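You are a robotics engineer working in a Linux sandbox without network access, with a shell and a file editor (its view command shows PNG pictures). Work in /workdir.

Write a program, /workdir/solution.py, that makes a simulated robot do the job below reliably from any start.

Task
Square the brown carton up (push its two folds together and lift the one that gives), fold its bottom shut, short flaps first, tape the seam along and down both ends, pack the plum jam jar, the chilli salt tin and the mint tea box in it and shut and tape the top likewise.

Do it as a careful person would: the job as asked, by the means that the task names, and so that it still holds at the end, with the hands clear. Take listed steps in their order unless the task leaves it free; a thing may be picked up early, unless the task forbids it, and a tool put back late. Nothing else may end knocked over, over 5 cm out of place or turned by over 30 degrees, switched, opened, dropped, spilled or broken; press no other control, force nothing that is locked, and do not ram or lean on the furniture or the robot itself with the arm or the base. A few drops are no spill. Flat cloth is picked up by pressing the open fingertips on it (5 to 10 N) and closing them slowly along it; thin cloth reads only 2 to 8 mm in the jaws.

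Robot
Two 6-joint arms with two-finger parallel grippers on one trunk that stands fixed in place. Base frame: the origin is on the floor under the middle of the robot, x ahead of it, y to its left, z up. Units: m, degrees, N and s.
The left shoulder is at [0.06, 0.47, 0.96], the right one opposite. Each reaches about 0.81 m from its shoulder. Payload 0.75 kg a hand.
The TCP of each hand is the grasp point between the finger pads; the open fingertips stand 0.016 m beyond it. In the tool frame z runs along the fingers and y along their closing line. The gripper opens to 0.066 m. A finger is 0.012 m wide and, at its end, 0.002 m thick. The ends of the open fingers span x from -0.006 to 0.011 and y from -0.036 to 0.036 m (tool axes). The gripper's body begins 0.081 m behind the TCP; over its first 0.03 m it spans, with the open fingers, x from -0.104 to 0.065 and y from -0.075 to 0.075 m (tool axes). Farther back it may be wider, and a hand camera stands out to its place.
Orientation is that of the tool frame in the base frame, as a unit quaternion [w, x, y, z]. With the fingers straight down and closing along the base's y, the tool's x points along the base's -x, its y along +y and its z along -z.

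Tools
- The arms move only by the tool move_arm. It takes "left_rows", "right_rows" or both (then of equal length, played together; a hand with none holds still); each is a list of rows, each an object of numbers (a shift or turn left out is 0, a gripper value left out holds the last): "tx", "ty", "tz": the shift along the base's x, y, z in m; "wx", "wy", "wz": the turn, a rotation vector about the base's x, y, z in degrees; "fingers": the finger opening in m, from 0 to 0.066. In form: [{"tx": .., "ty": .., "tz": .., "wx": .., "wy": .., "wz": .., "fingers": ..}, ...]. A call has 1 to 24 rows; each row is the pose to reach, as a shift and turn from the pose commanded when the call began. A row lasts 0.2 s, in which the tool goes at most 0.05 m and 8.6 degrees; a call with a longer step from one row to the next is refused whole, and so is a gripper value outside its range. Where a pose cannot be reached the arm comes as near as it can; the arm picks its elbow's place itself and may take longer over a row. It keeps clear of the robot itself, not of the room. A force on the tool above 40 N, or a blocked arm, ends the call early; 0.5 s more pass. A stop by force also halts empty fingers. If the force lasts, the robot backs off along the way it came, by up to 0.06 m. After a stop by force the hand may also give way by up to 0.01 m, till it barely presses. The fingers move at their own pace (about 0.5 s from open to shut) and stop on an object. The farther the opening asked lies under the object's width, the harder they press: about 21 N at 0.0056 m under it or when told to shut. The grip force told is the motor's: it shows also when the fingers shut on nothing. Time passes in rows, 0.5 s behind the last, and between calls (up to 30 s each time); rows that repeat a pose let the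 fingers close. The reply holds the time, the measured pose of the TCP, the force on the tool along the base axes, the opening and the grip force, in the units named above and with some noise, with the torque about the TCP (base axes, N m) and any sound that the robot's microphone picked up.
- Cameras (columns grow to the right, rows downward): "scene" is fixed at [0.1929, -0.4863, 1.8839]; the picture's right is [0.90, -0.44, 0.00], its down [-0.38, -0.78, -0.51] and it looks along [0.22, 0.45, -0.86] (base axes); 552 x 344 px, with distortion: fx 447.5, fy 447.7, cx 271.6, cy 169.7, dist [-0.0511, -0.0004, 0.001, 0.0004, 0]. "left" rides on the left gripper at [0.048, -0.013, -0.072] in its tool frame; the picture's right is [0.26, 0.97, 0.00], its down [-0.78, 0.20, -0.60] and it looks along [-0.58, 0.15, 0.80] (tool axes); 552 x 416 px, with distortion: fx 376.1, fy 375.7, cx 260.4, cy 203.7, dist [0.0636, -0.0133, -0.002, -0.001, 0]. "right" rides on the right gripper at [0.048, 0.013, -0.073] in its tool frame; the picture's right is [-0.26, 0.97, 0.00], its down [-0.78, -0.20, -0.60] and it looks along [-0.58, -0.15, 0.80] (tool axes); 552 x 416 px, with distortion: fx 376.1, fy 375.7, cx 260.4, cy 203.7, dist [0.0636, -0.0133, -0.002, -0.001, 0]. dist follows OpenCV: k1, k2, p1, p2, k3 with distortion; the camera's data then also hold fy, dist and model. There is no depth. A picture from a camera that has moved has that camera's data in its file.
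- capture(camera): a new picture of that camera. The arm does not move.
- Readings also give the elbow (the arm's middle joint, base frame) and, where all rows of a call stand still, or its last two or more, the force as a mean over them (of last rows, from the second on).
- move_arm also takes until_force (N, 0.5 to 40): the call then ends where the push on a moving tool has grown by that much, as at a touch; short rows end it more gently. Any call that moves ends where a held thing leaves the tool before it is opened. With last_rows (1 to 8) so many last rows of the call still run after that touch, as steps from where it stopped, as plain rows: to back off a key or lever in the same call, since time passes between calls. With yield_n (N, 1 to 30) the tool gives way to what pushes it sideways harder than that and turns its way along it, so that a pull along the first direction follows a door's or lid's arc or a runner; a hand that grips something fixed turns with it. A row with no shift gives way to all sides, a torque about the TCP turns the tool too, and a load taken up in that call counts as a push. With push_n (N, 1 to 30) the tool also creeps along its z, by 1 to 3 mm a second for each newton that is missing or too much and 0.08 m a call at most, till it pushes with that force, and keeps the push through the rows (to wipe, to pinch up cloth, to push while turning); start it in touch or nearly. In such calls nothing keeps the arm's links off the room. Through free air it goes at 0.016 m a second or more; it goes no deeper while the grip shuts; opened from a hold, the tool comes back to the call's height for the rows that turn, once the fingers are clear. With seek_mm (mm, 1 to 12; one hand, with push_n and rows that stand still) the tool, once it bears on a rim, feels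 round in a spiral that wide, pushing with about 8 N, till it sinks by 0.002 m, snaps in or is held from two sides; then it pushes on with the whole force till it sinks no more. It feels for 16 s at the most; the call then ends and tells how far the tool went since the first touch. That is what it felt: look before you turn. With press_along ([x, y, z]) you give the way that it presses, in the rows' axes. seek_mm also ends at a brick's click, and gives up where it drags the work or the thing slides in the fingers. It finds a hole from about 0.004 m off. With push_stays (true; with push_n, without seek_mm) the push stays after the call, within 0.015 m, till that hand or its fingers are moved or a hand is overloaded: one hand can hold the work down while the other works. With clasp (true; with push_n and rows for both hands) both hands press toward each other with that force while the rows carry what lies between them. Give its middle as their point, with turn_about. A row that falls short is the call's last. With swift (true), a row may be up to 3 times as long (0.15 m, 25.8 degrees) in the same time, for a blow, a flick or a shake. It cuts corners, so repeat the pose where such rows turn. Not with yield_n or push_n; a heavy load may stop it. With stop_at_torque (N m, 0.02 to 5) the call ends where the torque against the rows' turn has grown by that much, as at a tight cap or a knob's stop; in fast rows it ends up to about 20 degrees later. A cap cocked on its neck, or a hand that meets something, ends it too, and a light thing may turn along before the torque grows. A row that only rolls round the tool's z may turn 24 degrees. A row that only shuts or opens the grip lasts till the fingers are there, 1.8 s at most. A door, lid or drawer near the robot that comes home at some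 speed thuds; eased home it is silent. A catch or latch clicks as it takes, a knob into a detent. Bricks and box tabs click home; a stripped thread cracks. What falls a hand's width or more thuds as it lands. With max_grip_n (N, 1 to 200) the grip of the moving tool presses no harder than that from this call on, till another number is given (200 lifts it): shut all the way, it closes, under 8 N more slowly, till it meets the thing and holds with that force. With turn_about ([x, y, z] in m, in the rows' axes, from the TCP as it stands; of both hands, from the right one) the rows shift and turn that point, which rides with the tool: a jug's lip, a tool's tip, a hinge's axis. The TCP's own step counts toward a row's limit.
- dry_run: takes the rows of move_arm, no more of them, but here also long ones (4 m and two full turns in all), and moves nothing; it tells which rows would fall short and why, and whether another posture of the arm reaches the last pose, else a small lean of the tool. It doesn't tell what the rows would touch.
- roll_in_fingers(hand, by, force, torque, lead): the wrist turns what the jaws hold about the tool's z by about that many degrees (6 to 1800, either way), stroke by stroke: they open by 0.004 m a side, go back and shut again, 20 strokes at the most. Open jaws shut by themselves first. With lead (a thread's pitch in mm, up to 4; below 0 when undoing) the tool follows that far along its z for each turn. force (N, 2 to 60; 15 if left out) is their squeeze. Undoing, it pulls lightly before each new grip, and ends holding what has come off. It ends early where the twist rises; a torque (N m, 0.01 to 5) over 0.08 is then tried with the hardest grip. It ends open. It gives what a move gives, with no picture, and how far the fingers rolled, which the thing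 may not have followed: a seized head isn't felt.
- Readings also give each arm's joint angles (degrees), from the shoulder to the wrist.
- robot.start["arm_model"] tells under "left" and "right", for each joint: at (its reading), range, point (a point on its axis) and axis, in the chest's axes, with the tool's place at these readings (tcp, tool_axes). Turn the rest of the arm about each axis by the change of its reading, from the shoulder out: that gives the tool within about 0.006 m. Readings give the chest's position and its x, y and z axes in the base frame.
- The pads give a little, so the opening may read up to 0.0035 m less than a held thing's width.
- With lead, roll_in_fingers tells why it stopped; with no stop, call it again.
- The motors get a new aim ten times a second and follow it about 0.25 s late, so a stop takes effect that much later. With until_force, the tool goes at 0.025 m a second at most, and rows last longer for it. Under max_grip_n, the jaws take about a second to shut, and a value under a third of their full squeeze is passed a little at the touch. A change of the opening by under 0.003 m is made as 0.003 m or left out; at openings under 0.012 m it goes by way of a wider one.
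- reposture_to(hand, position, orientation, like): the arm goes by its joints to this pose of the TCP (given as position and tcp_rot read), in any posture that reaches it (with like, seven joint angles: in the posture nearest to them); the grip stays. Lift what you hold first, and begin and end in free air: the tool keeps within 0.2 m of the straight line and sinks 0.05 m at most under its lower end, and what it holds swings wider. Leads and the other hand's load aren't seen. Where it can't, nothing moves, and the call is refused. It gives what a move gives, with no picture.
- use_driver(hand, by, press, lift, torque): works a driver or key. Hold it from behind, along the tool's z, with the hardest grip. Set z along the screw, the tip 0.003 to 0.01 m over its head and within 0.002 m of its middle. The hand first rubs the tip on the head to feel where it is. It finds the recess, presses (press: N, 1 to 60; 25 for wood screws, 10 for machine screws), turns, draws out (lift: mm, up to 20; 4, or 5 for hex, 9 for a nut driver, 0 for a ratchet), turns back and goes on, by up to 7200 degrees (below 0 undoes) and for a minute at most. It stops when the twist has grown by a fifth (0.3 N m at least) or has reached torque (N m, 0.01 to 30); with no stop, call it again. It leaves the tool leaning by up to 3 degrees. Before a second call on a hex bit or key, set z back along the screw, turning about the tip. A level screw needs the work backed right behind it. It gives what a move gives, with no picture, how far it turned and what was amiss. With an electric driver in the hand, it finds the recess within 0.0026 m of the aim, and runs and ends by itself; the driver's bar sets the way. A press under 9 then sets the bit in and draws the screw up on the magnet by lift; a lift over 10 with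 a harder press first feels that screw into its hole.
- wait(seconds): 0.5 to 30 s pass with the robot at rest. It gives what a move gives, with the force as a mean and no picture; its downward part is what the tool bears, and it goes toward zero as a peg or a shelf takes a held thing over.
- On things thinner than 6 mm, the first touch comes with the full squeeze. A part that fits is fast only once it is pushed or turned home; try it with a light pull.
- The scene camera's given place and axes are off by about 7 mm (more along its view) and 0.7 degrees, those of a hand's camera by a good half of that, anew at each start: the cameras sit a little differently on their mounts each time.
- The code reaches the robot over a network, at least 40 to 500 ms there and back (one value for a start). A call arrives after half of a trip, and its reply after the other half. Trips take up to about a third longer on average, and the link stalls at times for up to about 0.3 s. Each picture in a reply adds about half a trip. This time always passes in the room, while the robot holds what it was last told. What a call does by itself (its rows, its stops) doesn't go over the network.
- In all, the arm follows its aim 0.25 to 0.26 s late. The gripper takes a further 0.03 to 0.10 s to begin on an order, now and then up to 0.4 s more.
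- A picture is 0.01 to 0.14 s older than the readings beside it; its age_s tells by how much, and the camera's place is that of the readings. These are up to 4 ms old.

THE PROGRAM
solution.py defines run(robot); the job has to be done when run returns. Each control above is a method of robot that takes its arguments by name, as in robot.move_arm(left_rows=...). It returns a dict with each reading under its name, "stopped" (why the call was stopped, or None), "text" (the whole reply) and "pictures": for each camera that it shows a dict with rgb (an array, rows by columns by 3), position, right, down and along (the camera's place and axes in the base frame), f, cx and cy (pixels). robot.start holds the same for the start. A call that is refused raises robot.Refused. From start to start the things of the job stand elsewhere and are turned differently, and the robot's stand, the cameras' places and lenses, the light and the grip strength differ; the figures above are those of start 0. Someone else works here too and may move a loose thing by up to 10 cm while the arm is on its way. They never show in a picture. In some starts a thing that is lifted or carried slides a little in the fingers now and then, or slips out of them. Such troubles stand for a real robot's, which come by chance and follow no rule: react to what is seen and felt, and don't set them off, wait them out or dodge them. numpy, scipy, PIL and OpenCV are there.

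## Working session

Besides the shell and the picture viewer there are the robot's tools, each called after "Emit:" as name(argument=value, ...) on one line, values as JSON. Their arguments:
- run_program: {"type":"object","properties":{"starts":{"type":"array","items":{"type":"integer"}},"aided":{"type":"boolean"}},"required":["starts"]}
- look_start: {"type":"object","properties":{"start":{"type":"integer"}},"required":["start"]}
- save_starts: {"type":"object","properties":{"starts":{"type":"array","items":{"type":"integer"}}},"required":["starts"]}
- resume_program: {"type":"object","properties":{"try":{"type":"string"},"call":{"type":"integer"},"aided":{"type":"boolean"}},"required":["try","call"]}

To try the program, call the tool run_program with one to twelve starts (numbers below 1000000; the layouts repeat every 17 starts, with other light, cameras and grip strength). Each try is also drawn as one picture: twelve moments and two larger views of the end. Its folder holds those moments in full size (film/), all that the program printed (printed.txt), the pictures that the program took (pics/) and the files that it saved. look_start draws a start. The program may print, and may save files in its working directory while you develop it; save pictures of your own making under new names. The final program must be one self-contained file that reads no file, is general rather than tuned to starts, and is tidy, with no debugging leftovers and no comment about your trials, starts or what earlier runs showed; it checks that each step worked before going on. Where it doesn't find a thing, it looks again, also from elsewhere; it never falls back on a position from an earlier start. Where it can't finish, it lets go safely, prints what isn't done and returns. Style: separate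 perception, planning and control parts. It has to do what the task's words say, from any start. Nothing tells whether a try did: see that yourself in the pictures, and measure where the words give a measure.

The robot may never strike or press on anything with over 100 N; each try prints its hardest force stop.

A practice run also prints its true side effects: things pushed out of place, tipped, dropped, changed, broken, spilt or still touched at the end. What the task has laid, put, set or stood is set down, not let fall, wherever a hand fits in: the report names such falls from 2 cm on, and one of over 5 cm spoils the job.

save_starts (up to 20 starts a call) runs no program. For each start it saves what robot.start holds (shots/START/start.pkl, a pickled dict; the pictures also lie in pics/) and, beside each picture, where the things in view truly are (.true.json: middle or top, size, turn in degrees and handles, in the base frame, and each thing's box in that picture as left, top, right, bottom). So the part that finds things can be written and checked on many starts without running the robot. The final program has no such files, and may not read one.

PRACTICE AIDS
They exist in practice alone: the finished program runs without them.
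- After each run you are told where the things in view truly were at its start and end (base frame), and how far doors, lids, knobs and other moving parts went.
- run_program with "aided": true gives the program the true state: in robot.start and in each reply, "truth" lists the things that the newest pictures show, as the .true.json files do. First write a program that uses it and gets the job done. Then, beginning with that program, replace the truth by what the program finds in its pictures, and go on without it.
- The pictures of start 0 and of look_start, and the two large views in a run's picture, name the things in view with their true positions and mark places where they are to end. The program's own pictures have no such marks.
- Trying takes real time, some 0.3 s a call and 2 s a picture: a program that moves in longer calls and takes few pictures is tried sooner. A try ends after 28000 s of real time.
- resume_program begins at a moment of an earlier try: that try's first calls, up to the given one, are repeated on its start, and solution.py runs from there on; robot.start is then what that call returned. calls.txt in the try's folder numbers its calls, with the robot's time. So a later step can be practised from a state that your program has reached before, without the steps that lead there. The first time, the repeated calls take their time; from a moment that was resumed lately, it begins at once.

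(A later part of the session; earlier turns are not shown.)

Emit:
run_program(starts=[5,8,10,11,12,13,14,16], aided=true)

```text
start 5: the program ran to its end; ended at 890 s after 566 calls; force stops 0; side effects: none; picture: runs/083_start5/film.png
truly, at the start (base frame, m): brown carton middle [0.379, 0.173, 0.742], turned -99.0 degrees; plum jam jar middle [0.368, -0.236, 0.775], turned -87.0 degrees; brown carton inside top [0.338, 0.18, 0.818], turned -99.0 degrees; chilli salt tin middle [0.458, -0.23, 0.77], turned -87.0 degrees; mint tea box middle [0.548, -0.225, 0.777], turned -87.0 degrees; brown carton left wall middle [0.384, 0.203, 0.748], turned to 2.0 degrees (shut 90.0, open 0.0); brown carton left bottom flap middle [0.303, 0.216, 0.748], turned to 0.0 degrees (shut 90.0, open 0.0); brown carton front bottom flap middle [0.294, 0.187, 0.742], turned to 0.0 degrees (shut 90.0, open 0.0); brown carton left top flap middle [0.466, 0.189, 0.748], turned to 0.0 degrees (shut 90.0, open 0.0); brown carton front top flap middle [0.464, 0.159, 0.742], turned to 0.0 degrees (shut 90.0, open 0.0); brown carton back wall middle [0.355, 0.025, 0.751], turned to 178.0 degrees (shut 90.0, open 0.0); brown carton back bottom flap middle [0.27, 0.039, 0.751], turned to 0.0 degrees (shut 90.0, open 0.0); red tape gun middle [0.431, 0.431, 0.769], turned -8.0 degrees; brown carton back top flap middle [0.44, 0.011, 0.751], turned to 0.0 degrees (shut 90.0, open 0.0); brown carton right wall middle [0.35, -0.005, 0.744], turned to 2.0 degrees (shut 90.0, open 0.0); brown carton right top flap middle [0.431, -0.018, 0.744], turned to -0.0 degrees (shut 90.0, open 0.0)
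truly, at the end (base frame, m): brown carton middle [0.446, -0.063, 0.79], turned -143.0 degrees; red tape gun middle [0.436, 0.427, 0.769], turned 1.0 degrees
truly, parts that move: brown carton left wall turns from 90 (shut) to 0 (open) degrees: 2 at the start, 2 to 135 on the way, 87.4 at the end; brown carton left bottom flap turns from 90 (shut) to 0 (open) degrees: 0 at the start, -1.2 to 153.4 on the way, 89.7 at the end; brown carton front bottom flap turns from 90 (shut) to 0 (open) degrees: 0 at the start, 0 to 90.4 on the way, 90 at the end; brown carton left top flap turns from 90 (shut) to 0 (open) degrees: 0 at the start, -53.1 to 108.7 on the way, 90 at the end; brown carton front top flap turns from 90 (shut) to 0 (open) degrees: 0 at the start, -47 to 88.2 on the way, 87.5 at the end; brown carton back wall turns from 90 (shut) to 0 (open) degrees: 178 at the start, 45 to 178 on the way, 92.6 at the end; brown carton back bottom flap turns from 90 (shut) to 0 (open) degrees: 0 at the start, -1.1 to 90 on the way, 90 at the end; brown carton back top flap turns from 90 (shut) to 0 (open) degrees: 0 at the start, -47.9 to 90.3 on the way, 90.3 at the end
Trouble in standing it bottom up: a move was cut short: out of reach.
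Trouble in turning it over: it found no way there; nothing moved.
Trouble in shutting and taping its top: the roller is not to be seen by the seam.
The job is done.

start 8: the program ran to its end; ended at 1092 s after 682 calls; force stops 0; side effects: none; picture: runs/083_start8/film.png
truly, at the start (base frame, m): plum jam jar middle [0.368, -0.227, 0.775], turned -102.0 degrees; brown carton inside top [0.318, 0.139, 0.818], turned -109.0 degrees; chilli salt tin middle [0.456, -0.246, 0.77], turned -102.0 degrees; mint tea box middle [0.545, -0.264, 0.777], turned -102.0 degrees; brown carton left wall middle [0.368, 0.154, 0.748], turned to 2.0 degrees (shut 90.0, open 0.0); brown carton back top flap middle [0.391, -0.045, 0.751], turned to 0.0 degrees (shut 90.0, open 0.0); brown carton back wall middle [0.309, -0.016, 0.751], turned to 178.0 degrees (shut 90.0, open 0.0); brown carton left bottom flap middle [0.29, 0.181, 0.748], turned to 0.0 degrees (shut 90.0, open 0.0); brown carton front bottom flap middle [0.277, 0.154, 0.742], turned to 0.0 degrees (shut 90.0, open 0.0); brown carton left top flap middle [0.446, 0.127, 0.748], turned to 0.0 degrees (shut 90.0, open 0.0); brown carton front top flap middle [0.44, 0.097, 0.742], turned to 0.0 degrees (shut 90.0, open 0.0); brown carton back bottom flap middle [0.228, 0.012, 0.751], turned to 0.0 degrees (shut 90.0, open 0.0); pantry tray middle [0.456, -0.246, 0.746], turned -102.0 degrees; red tape gun middle [0.447, 0.44, 0.769], turned -22.0 degrees
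truly, at the end (base frame, m): brown carton middle [0.443, -0.052, 0.79], turned -138.0 degrees; tea towel middle [0.484, -0.5, 0.752], its own corners [[0.341, -0.361, 0.741], [0.36, -0.604, 0.741], [0.612, -0.627, 0.741], [0.609, -0.395, 0.741]], 48% lying open; red tape gun middle [0.452, 0.43, 0.769], turned -23.0 degrees
truly, parts that move: brown carton left wall turns from 90 (shut) to 0 (open) degrees: 2 at the start, 2 to 135 on the way, 88.5 at the end; brown carton back top flap turns from 90 (shut) to 0 (open) degrees: 0 at the start, -43.8 to 90.3 on the way, 90.3 at the end; brown carton back wall turns from 90 (shut) to 0 (open) degrees: 178 at the start, 45 to 178 on the way, 91.5 at the end; brown carton left bottom flap turns from 90 (shut) to 0 (open) degrees: 0 at the start, -4.9 to 143.8 on the way, 89.7 at the end; brown carton front bottom flap turns from 90 (shut) to 0 (open) degrees: 0 at the start, 0 to 90.5 on the way, 90 at the end; brown carton left top flap turns from 90 (shut) to 0 (open) degrees: 0 at the start, -51.1 to 106.9 on the way, 90 at the end; brown carton front top flap turns from 90 (shut) to 0 (open) degrees: 0 at the start, -56.3 to 89.9 on the way, 89.9 at the end; brown carton back bottom flap turns from 90 (shut) to 0 (open) degrees: 0 at the start, 0 to 89.9 on the way, 89.9 at the end
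Trouble in standing it bottom up: the carton does not stand.
Trouble in standing it bottom up: the carton does not stand.
Trouble in standing it bottom up: the carton is not at its work place.
Trouble in shutting and taping its top: a move was cut short: stopped in row 12 (left hand): the held thing left the tool; the commanded pose is now the measured one.
The job is done.

start 10: the program ran to its end; ended at 1087 s after 599 calls; force stops 0; side effects: none; picture: runs/083_start10/film.png
truly, at the start (base frame, m): brown carton middle [0.395, 0.052, 0.742], turned -101.0 degrees; plum jam jar middle [0.274, -0.305, 0.775], turned -83.0 degrees; brown carton inside top [0.354, 0.06, 0.818], turned -101.0 degrees; chilli salt tin middle [0.364, -0.293, 0.77], turned -83.0 degrees; mint tea box middle [0.453, -0.281, 0.777], turned -83.0 degrees; brown carton left bottom flap middle [0.32, 0.097, 0.748], turned to 0.0 degrees (shut 90.0, open 0.0); brown carton left wall middle [0.401, 0.081, 0.748], turned to 2.0 degrees (shut 90.0, open 0.0); brown carton front bottom flap middle [0.311, 0.068, 0.742], turned to 0.0 degrees (shut 90.0, open 0.0); pantry tray middle [0.364, -0.293, 0.746], turned -83.0 degrees; brown carton left top flap middle [0.482, 0.066, 0.748], turned to 0.0 degrees (shut 90.0, open 0.0); brown carton back bottom flap middle [0.282, -0.079, 0.751], turned to 0.0 degrees (shut 90.0, open 0.0); brown carton back wall middle [0.367, -0.095, 0.751], turned to 178.0 degrees (shut 90.0, open 0.0); brown carton front top flap middle [0.48, 0.035, 0.742], turned to 0.0 degrees (shut 90.0, open 0.0); brown carton back top flap middle [0.451, -0.112, 0.751], turned to 0.0 degrees (shut 90.0, open 0.0); brown carton right top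 flap middle [0.442, -0.141, 0.744], turned to -0.0 degrees (shut 90.0, open 0.0); red tape gun middle [0.455, 0.326, 0.769], turned -3.0 degrees
truly, at the end (base frame, m): brown carton middle [0.422, -0.021, 0.79], turned -137.0 degrees; tea towel middle [0.484, -0.551, 0.752], its own corners [[0.341, -0.412, 0.741], [0.36, -0.655, 0.741], [0.612, -0.678, 0.741], [0.609, -0.445, 0.741]], 48% lying open
truly, parts that move: brown carton left bottom flap turns from 90 (shut) to 0 (open) degrees: 0 at the start, -0.5 to 148.5 on the way, 89.7 at the end; brown carton left wall turns from 90 (shut) to 0 (open) degrees: 2 at the start, 2 to 135 on the way, 87.4 at the end; brown carton front bottom flap turns from 90 (shut) to 0 (open) degrees: 0 at the start, 0 to 90.4 on the way, 90 at the end; brown carton left top flap turns from 90 (shut) to 0 (open) degrees: 0 at the start, -1.8 to 106.8 on the way, 90 at the end; brown carton back bottom flap turns from 90 (shut) to 0 (open) degrees: 0 at the start, 0 to 90 on the way, 90 at the end; brown carton back wall turns from 90 (shut) to 0 (open) degrees: 178 at the start, 45 to 178 on the way, 92.6 at the end; brown carton front top flap turns from 90 (shut) to 0 (open) degrees: 0 at the start, -57.1 to 89.7 on the way, 89.7 at the end; brown carton back top flap turns from 90 (shut) to 0 (open) degrees: 0 at the start, -45.9 to 90.3 on the way, 90.3 at the end
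Trouble in packing the plum jam jar: the carton is not at its work place.
Trouble in packing the plum jam jar: the carton is not at its work place.
Trouble in packing the plum jam jar: the plum jam jar does not stand in its place in the carton.
The job is done.

start 11: the program ran to its end; ended at 452 s after 219 calls; force stops 0; side effects: none; picture: runs/083_start11/film.png
truly, at the start (base frame, m): brown carton middle [0.471, 0.203, 0.742], turned -92.0 degrees; plum jam jar middle [0.646, -0.296, 0.775], turned 81.0 degrees; brown carton inside top [0.429, 0.205, 0.818], turned -92.0 degrees; chilli salt tin middle [0.557, -0.282, 0.77], turned 81.0 degrees; mint tea box middle [0.468, -0.268, 0.777], turned 81.0 degrees; brown carton back bottom flap middle [0.38, 0.056, 0.751], turned to 0.0 degrees (shut 90.0, open 0.0); brown carton front bottom flap middle [0.385, 0.206, 0.742], turned to 0.0 degrees (shut 90.0, open 0.0); brown carton left bottom flap middle [0.39, 0.236, 0.748], turned to 0.0 degrees (shut 90.0, open 0.0); brown carton right bottom flap middle [0.383, 0.026, 0.744], turned to -0.0 degrees (shut 90.0, open 0.0); brown carton back wall middle [0.466, 0.053, 0.751], turned to 178.0 degrees (shut 90.0, open 0.0); brown carton left wall middle [0.472, 0.233, 0.748], turned to 2.0 degrees (shut 90.0, open 0.0); brown carton right wall middle [0.465, 0.023, 0.744], turned to 2.0 degrees (shut 90.0, open 0.0); brown carton left top flap middle [0.555, 0.23, 0.748], turned to 0.0 degrees (shut 90.0, open 0.0); brown carton back top flap middle [0.553, 0.05, 0.751], turned to 0.0 degrees (shut 90.0, open 0.0); brown carton front top flap middle [0.558, 0.2, 0.742], turned to 0.0 degrees (shut 90.0, open 0.0); pantry tray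 middle [0.557, -0.282, 0.746], turned 81.0 degrees
truly, at the end (base frame, m): brown carton middle [0.52, 0.137, 0.742], turned -90.0 degrees; plum jam jar middle [0.646, -0.296, 0.775], turned 81.0 degrees; chilli salt tin middle [0.557, -0.282, 0.77], turned 81.0 degrees; mint tea box middle [0.468, -0.268, 0.777], turned 81.0 degrees; brown carton left bottom flap middle [0.438, 0.217, 0.814], turned to -0.0 degrees (shut 90.0, open 0.0); tea towel middle [0.534, -0.501, 0.752], its own corners [[0.391, -0.362, 0.741], [0.41, -0.605, 0.741], [0.662, -0.628, 0.741], [0.659, -0.395, 0.741]], 48% lying open; red tape gun middle [0.571, 0.43, 0.769], turned 5.0 degrees; brown carton left wall middle [0.521, 0.217, 0.814], turned to 68.8 degrees (shut 90.0, open 0.0); pantry tray middle [0.557, -0.282, 0.746], turned 81.0 degrees; brown carton back bottom flap middle [0.434, 0.084, 0.885], turned to 0.0 degrees (shut 90.0, open 0.0)
truly, parts that move: brown carton back bottom flap turns from 90 (shut) to 0 (open) degrees: 0 at the start, 0 to 0 on the way, 0 at the end; brown carton front bottom flap turns from 90 (shut) to 0 (open) degrees: 0 at the start, 0 to 0 on the way, 0 at the end; brown carton left bottom flap turns from 90 (shut) to 0 (open) degrees: 0 at the start, -0.1 to 0 on the way, -0 at the end; brown carton right bottom flap turns from 90 (shut) to 0 (open) degrees: -0 at the start, -0 to 1.5 on the way, 1.1 at the end; brown carton back wall turns from 90 (shut) to 0 (open) degrees: 178 at the start, 45 to 178 on the way, 111.2 at the end; brown carton left wall turns from 90 (shut) to 0 (open) degrees: 2 at the start, 2 to 135 on the way, 68.8 at the end; brown carton right wall turns from 90 (shut) to 0 (open) degrees: 2 at the start, 2 to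 92.5 on the way, 68.8 at the end; brown carton left top flap turns from 90 (shut) to 0 (open) degrees: 0 at the start, 0 to 0 on the way, 0 at the end
Trouble in standing it bottom up: the carton does not stand.
Trouble in standing it bottom up: the carton does not stand.
Trouble in standing it bottom up: the carton is not at its work place.
Trouble in standing it bottom up: the carton does not stand.
Not done: standing it bottom up; shutting and taping its bottom; turning it over; spreading its top flaps; packing the plum jam jar; packing the chilli salt tin; packing the mint tea box; shutting and taping its top; putting the tape gun back; taking the hands away.

start 12: the program ran to its end; ended at 293 s after 199 calls; force stops 0; side effects: none; picture: runs/083_start12/film.png
truly, at the start (base frame, m): brown carton middle [0.457, 0.08, 0.742], turned -90.0 degrees; plum jam jar middle [0.616, -0.231, 0.775], turned 102.0 degrees; brown carton inside top [0.415, 0.08, 0.818], turned -90.0 degrees; chilli salt tin middle [0.528, -0.25, 0.77], turned 102.0 degrees; mint tea box middle [0.439, -0.268, 0.777], turned 102.0 degrees; brown carton left bottom flap middle [0.374, 0.11, 0.748], turned to 0.0 degrees (shut 90.0, open 0.0); brown carton front bottom flap middle [0.37, 0.08, 0.742], turned to 0.0 degrees (shut 90.0, open 0.0); brown carton left wall middle [0.457, 0.11, 0.748], turned to 2.0 degrees (shut 90.0, open 0.0); brown carton back bottom flap middle [0.37, -0.07, 0.751], turned to 0.0 degrees (shut 90.0, open 0.0); brown carton left top flap middle [0.539, 0.11, 0.748], turned to 0.0 degrees (shut 90.0, open 0.0); brown carton right bottom flap middle [0.374, -0.1, 0.744], turned to -0.0 degrees (shut 90.0, open 0.0); brown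 carton back wall middle [0.457, -0.07, 0.751], turned to 178.0 degrees (shut 90.0, open 0.0); brown carton front top flap middle [0.543, 0.08, 0.742], turned to 0.0 degrees (shut 90.0, open 0.0); brown carton right wall middle [0.457, -0.101, 0.744], turned to 2.0 degrees (shut 90.0, open 0.0); pantry tray middle [0.528, -0.25, 0.746], turned 102.0 degrees; brown carton back top flap middle [0.543, -0.07, 0.751], turned to 0.0 degrees (shut 90.0, open 0.0)
truly, at the end (base frame, m): plum jam jar middle [0.616, -0.231, 0.775], turned 102.0 degrees; chilli salt tin middle [0.528, -0.25, 0.77], turned 102.0 degrees; mint tea box middle [0.439, -0.268, 0.777], turned 102.0 degrees; brown carton left bottom flap middle [0.424, 0.211, 0.813], turned to 1.5 degrees (shut 90.0, open 0.0); brown carton left wall middle [0.506, 0.211, 0.813], turned to 66.1 degrees (shut 90.0, open 0.0); red tape gun middle [0.578, 0.424, 0.769], turned -20.0 degrees; tea towel middle [0.584, -0.501, 0.752], its own corners [[0.441, -0.362, 0.741], [0.46, -0.605, 0.741], [0.712, -0.628, 0.741], [0.709, -0.395, 0.741]], 48% lying open; pantry tray middle [0.528, -0.25, 0.746], turned 102.0 degrees; brown carton back bottom flap middle [0.418, 0.075, 0.883], turned to -0.6 degrees (shut 90.0, open 0.0); brown carton left top flap middle [0.589, 0.21, 0.813], turned to 0.0 degrees (shut 90.0, open 0.0)
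truly, parts that move: brown carton left bottom flap turns from 90 (shut) to 0 (open) degrees: 0 at the start, 0 to 4.8 on the way, 1.5 at the end; brown carton front bottom flap turns from 90 (shut) to 0 (open) degrees: 0 at the start, -0.1 to 0 on the way, 0 at the end; brown carton left wall turns from 90 (shut) to 0 (open) degrees: 2 at the start, 2 to 135 on the way, 66.1 at the end; brown carton back bottom flap turns from 90 (shut) to 0 (open) degrees: 0 at the start, -0.6 to 0 on the way, -0.6 at the end; brown carton left top flap turns from 90 (shut) to 0 (open) degrees: 0 at the start, 0 to 0 on the way, 0 at the end; brown carton right bottom flap turns from 90 (shut) to 0 (open) degrees: -0 at the start, -0 to 5.9 on the way, 1.2 at the end; brown carton back wall turns from 90 (shut) to 0 (open) degrees: 178 at the start, 45 to 178 on the way, 113.9 at the end; brown carton front top flap turns from 90 (shut) to 0 (open) degrees: 0 at the start, 0 to 0.1 on the way, 0.1 at the end
Trouble in standing it bottom up: the carton is not at its work place.
Trouble in standing it bottom up: the carton is not at its work place.
Trouble in standing it bottom up: the carton is not at its work place.
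Trouble in standing it bottom up: the carton is not at its work place.
Not done: standing it bottom up; shutting and taping its bottom; turning it over; spreading its top flaps; packing the plum jam jar; packing the chilli salt tin; packing the mint tea box; shutting and taping its top; putting the tape gun back; taking the hands away.

start 13: the program ran to its end; ended at 1258 s after 763 calls; force stops 1, the hardest at 52 N; side effects: none; picture: runs/083_start13/film.png
truly, at the start (base frame, m): brown carton middle [0.419, 0.06, 0.742], turned -113.0 degrees; plum jam jar middle [0.592, -0.313, 0.775], turned 86.0 degrees; brown carton inside top [0.38, 0.076, 0.818], turned -113.0 degrees; chilli salt tin middle [0.502, -0.307, 0.77], turned 86.0 degrees; mint tea box middle [0.412, -0.301, 0.777], turned 86.0 degrees; brown carton right top flap middle [0.424, -0.138, 0.744], turned to -0.0 degrees (shut 90.0, open 0.0); brown carton back top flap middle [0.439, -0.112, 0.751], turned to 0.0 degrees (shut 90.0, open 0.0); brown carton left bottom flap middle [0.355, 0.12, 0.748], turned to 0.0 degrees (shut 90.0, open 0.0); brown carton back wall middle [0.36, -0.078, 0.751], turned to 178.0 degrees (shut 90.0, open 0.0); brown carton front bottom flap middle [0.34, 0.094, 0.742], turned to 0.0 degrees (shut 90.0, open 0.0); brown carton left wall middle [0.431, 0.087, 0.748], turned to 2.0 degrees (shut 90.0, open 0.0); brown carton back bottom flap middle [0.281, -0.044, 0.751], turned to 0.0 degrees (shut 90.0, open 0.0); pantry tray middle [0.502, -0.307, 0.746], turned 86.0 degrees; brown carton left top flap middle [0.507, 0.055, 0.748], turned to 0.0 degrees (shut 90.0, open 0.0); brown carton front top flap middle [0.498, 0.025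, 0.742], turned to 0.0 degrees (shut 90.0, open 0.0); tea towel middle [0.534, -0.551, 0.752], its own corners [[0.391, -0.412, 0.741], [0.41, -0.655, 0.741], [0.662, -0.678, 0.741], [0.659, -0.445, 0.741]], 48% lying open
truly, at the end (base frame, m): brown carton middle [0.46, -0.067, 0.79], turned -135.0 degrees; red tape gun middle [0.398, 0.386, 0.789], turned 101.0 degrees; brown carton back wall middle [0.347, 0.037, 0.79], turned to 92.6 degrees (shut 90.0, open 0.0); brown carton left top flap middle [0.453, 0.033, 0.834], turned to 90.0 degrees (shut 90.0, open 0.0); brown carton left wall middle [0.479, 0.061, 0.79], turned to 87.4 degrees (shut 90.0, open 0.0); brown carton back top flap middle [0.374, 0.01, 0.838], turned to 90.3 degrees (shut 90.0, open 0.0); tea towel middle [0.534, -0.551, 0.752], its own corners [[0.391, -0.412, 0.741], [0.41, -0.655, 0.741], [0.662, -0.678, 0.741], [0.659, -0.445, 0.741]], 48% lying open; pantry tray middle [0.502, -0.307, 0.746], turned 86.0 degrees; brown carton front top flap middle [0.433, -0.04, 0.838], turned to 90.0 degrees (shut 90.0, open 0.0); brown carton right top flap middle [0.354, -0.063, 0.834], turned to 90.0 degrees (shut 90.0, open 0.0)
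truly, parts that move: brown carton right top flap turns from 90 (shut) to 0 (open) degrees: -0 at the start, -51.7 to 105.5 on the way, 90 at the end; brown carton back top flap turns from 90 (shut) to 0 (open) degrees: 0 at the start, -45.3 to 90.3 on the way, 90.3 at the end; brown carton left bottom flap turns from 90 (shut) to 0 (open) degrees: 0 at the start, -0.6 to 153.8 on the way, 89.7 at the end; brown carton back wall turns from 90 (shut) to 0 (open) degrees: 178 at the start, 45 to 178 on the way, 92.6 at the end; brown carton front bottom flap turns from 90 (shut) to 0 (open) degrees: 0 at the start, 0 to 90.5 on the way, 90 at the end; brown carton left wall turns from 90 (shut) to 0 (open) degrees: 2 at the start, 2 to 135 on the way, 87.4 at the end; brown carton back bottom flap turns from 90 (shut) to 0 (open) degrees: 0 at the start, 0 to 90.4 on the way, 90.1 at the end; brown carton left top flap turns from 90 (shut) to 0 (open) degrees: 0 at the start, -55.2 to 109.7 on the way, 90 at the end
Trouble in shutting and taping its top: tape is lacking at the near half.
Trouble in shutting and taping its top: tape is lacking at the near end.
Trouble in shutting and taping its top: the roller is not to be seen by the seam.
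Trouble in shutting and taping its top: a move was cut short: stopped in row 7 (left hand): the held thing left the tool; the commanded pose is now the measured one.
Trouble in letting go: a move was cut short: stopped in row 6 (left hand): the force on the tool passed its limit at 52 N (the readings are from after the stop); the commanded pose is now the measured one.
Trouble in letting go: the tape gun is not to be seen.
Trouble in letting go: the tape gun is not to be seen.
Not done: shutting and taping its top; putting the tape gun back; taking the hands away.

start 14: the program ran to its end; ended at 298 s after 197 calls; force stops 0; side effects: none; picture: runs/083_start14/film.png
truly, at the start (base frame, m): brown carton middle [0.445, 0.096, 0.742], turned -83.0 degrees; plum jam jar middle [0.391, -0.254, 0.775], turned -90.0 degrees; brown carton inside top [0.403, 0.091, 0.818], turned -83.0 degrees; chilli salt tin middle [0.481, -0.254, 0.77], turned -90.0 degrees; mint tea box middle [0.571, -0.255, 0.777], turned -90.0 degrees; brown carton left bottom flap middle [0.359, 0.116, 0.748], turned to 0.0 degrees (shut 90.0, open 0.0); brown carton front bottom flap middle [0.359, 0.085, 0.742], turned to 0.0 degrees (shut 90.0, open 0.0); brown carton left wall middle [0.441, 0.126, 0.748], turned to 2.0 degrees (shut 90.0, open 0.0); brown carton back bottom flap middle [0.379, -0.063, 0.751], turned to 0.0 degrees (shut 90.0, open 0.0); brown carton back wall middle [0.464, -0.052, 0.751], turned to 178.0 degrees (shut 90.0, open 0.0); brown carton left top flap middle [0.523, 0.137, 0.748], turned to 0.0 degrees (shut 90.0, open 0.0); brown carton front top flap middle [0.531, 0.108, 0.742], turned to 0.0 degrees (shut 90.0, open 0.0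); brown carton back top flap middle [0.55, -0.041, 0.751], turned to 0.0 degrees (shut 90.0, open 0.0); tea towel middle [0.584, -0.5, 0.752], its own corners [[0.441, -0.361, 0.741], [0.46, -0.604, 0.741], [0.712, -0.627, 0.741], [0.709, -0.395, 0.741]], 48% lying open; red tape gun middle [0.514, 0.379, 0.769], turned 12.0 degrees
truly, at the end (base frame, m): plum jam jar middle [0.391, -0.254, 0.775], turned -90.0 degrees; chilli salt tin middle [0.481, -0.254, 0.77], turned -90.0 degrees; mint tea box middle [0.571, -0.255, 0.777], turned -90.0 degrees; brown carton left bottom flap middle [0.397, 0.214, 0.812], turned to 0.1 degrees (shut 90.0, open 0.0); red tape gun middle [0.514, 0.379, 0.769], turned 12.0 degrees; brown carton left wall middle [0.479, 0.219, 0.812], turned to 63.5 degrees (shut 90.0, open 0.0); tea towel middle [0.584, -0.5, 0.752], its own corners [[0.441, -0.361, 0.741], [0.46, -0.604, 0.741], [0.712, -0.627, 0.741], [0.709, -0.395, 0.741]], 48% lying open; pantry tray middle [0.481, -0.254, 0.746], turned -90.0 degrees; brown carton left top flap middle [0.561, 0.224, 0.812], turned to 0.0 degrees (shut 90.0, open 0.0); brown carton back bottom flap middle [0.401, 0.074, 0.88], turned to 0.0 degrees (shut 90.0, open 0.0)
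truly, parts that move: brown carton left bottom flap turns from 90 (shut) to 0 (open) degrees: 0 at the start, 0 to 0.1 on the way, 0.1 at the end; brown carton front bottom flap turns from 90 (shut) to 0 (open) degrees: 0 at the start, 0 to 0.1 on the way, 0 at the end; brown carton left wall turns from 90 (shut) to 0 (open) degrees: 2 at the start, 2 to 135 on the way, 63.5 at the end; brown carton back bottom flap turns from 90 (shut) to 0 (open) degrees: 0 at the start, 0 to 0 on the way, 0 at the end; brown carton back wall turns from 90 (shut) to 0 (open) degrees: 178 at the start, 45 to 178 on the way, 116.5 at the end; brown carton left top flap turns from 90 (shut) to 0 (open) degrees: 0 at the start, 0 to 0 on the way, 0 at the end; brown carton front top flap turns from 90 (shut) to 0 (open) degrees: 0 at the start, 0 to 0 on the way, 0 at the end; brown carton back top flap turns from 90 (shut) to 0 (open) degrees: 0 at the start, 0 to 0 on the way, 0 at the end
Trouble in standing it bottom up: the carton is not at its work place.
Trouble in standing it bottom up: the carton is not at its work place.
Trouble in standing it bottom up: the carton is not at its work place.
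Trouble in standing it bottom up: the carton is not at its work place.
Not done: standing it bottom up; shutting and taping its bottom; turning it over; spreading its top flaps; packing the plum jam jar; packing the chilli salt tin; packing the mint tea box; shutting and taping its top; putting the tape gun back; taking the hands away.

start 16: the program ran to its end; ended at 467 s after 222 calls; force stops 0; side effects: none; picture: runs/083_start16/film.png
truly, at the start (base frame, m): brown carton middle [0.414, 0.085, 0.742], turned -90.0 degrees; plum jam jar middle [0.371, -0.257, 0.775], turned -91.0 degrees; brown carton inside top [0.372, 0.086, 0.818], turned -90.0 degrees; chilli salt tin middle [0.461, -0.258, 0.77], turned -91.0 degrees; mint tea box middle [0.551, -0.259, 0.777], turned -91.0 degrees; brown carton left bottom flap middle [0.332, 0.116, 0.748], turned to 0.0 degrees (shut 90.0, open 0.0); pantry tray middle [0.461, -0.258, 0.746], turned -91.0 degrees; brown carton front bottom flap middle [0.328, 0.086, 0.742], turned to 0.0 degrees (shut 90.0, open 0.0); brown carton left wall middle [0.414, 0.116, 0.748], turned to 2.0 degrees (shut 90.0, open 0.0); brown carton right wall middle [0.414, -0.095, 0.744], turned to 2.0 degrees (shut 90.0, open 0.0); brown carton back wall middle [0.414, -0.064, 0.751], turned to 178.0 degrees (shut 90.0, open 0.0); brown carton right top flap middle [0.496, -0.095, 0.744], turned to -0.0 degrees (shut 90.0, open 0.0); brown carton back bottom flap middle [0.327, -0.064, 0.751], turned to 0.0 degrees (shut 90.0, open 0.0); brown carton left top flap middle [0.497, 0.115, 0.748], turned to 0.0 degrees (shut 90.0, open 0.0); brown carton back top flap middle [0.5, -0.065, 0.751], turned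 to 0.0 degrees (shut 90.0, open 0.0); brown carton front top flap middle [0.5, 0.085, 0.742], turned to 0.0 degrees (shut 90.0, open 0.0)
truly, at the end (base frame, m): brown carton middle [0.523, 0.157, 0.742], turned -93.0 degrees; plum jam jar middle [0.371, -0.257, 0.775], turned -91.0 degrees; chilli salt tin middle [0.461, -0.258, 0.77], turned -91.0 degrees; mint tea box middle [0.551, -0.259, 0.777], turned -91.0 degrees; red tape gun middle [0.41, 0.452, 0.769], turned 8.0 degrees; brown carton left bottom flap middle [0.444, 0.244, 0.816], turned to 0.0 degrees (shut 90.0, open 0.0); brown carton left wall middle [0.527, 0.24, 0.816], turned to 72.2 degrees (shut 90.0, open 0.0); pantry tray middle [0.461, -0.258, 0.746], turned -91.0 degrees; tea towel middle [0.584, -0.55, 0.752], its own corners [[0.441, -0.411, 0.741], [0.46, -0.654, 0.741], [0.712, -0.677, 0.741], [0.709, -0.445, 0.741]], 48% lying open; brown carton back bottom flap middle [0.435, 0.115, 0.888], turned to 0.0 degrees (shut 90.0, open 0.0); brown carton left top flap middle [0.609, 0.237, 0.816], turned to 0.0 degrees (shut 90.0, open 0.0)
truly, parts that move: brown carton left bottom flap turns from 90 (shut) to 0 (open) degrees: 0 at the start, 0 to 0.1 on the way, 0 at the end; brown carton front bottom flap turns from 90 (shut) to 0 (open) degrees: 0 at the start, 0 to 0 on the way, 0 at the end; brown carton left wall turns from 90 (shut) to 0 (open) degrees: 2 at the start, 2 to 135 on the way, 72.2 at the end; brown carton right wall turns from 90 (shut) to 0 (open) degrees: 2 at the start, 2 to 92.4 on the way, 72.2 at the end; brown carton back wall turns from 90 (shut) to 0 (open) degrees: 178 at the start, 45 to 178 on the way, 107.8 at the end; brown carton right top flap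 turns from 90 (shut) to 0 (open) degrees: -0 at the start, -0 to -0 on the way, -0 at the end; brown carton back bottom flap turns from 90 (shut) to 0 (open) degrees: 0 at the start, 0 to 0 on the way, 0 at the end; brown carton left top flap turns from 90 (shut) to 0 (open) degrees: 0 at the start, 0 to 0 on the way, 0 at the end
Trouble in standing it bottom up: the carton does not stand.
Trouble in standing it bottom up: the carton does not stand.
Trouble in standing it bottom up: the carton does not stand.
Trouble in standing it bottom up: the carton does not stand.
Not done: standing it bottom up; shutting and taping its bottom; turning it over; spreading its top flaps; packing the plum jam jar; packing the chilli salt tin; packing the mint tea box; shutting and taping its top; putting the tape gun back; taking the hands away.
```

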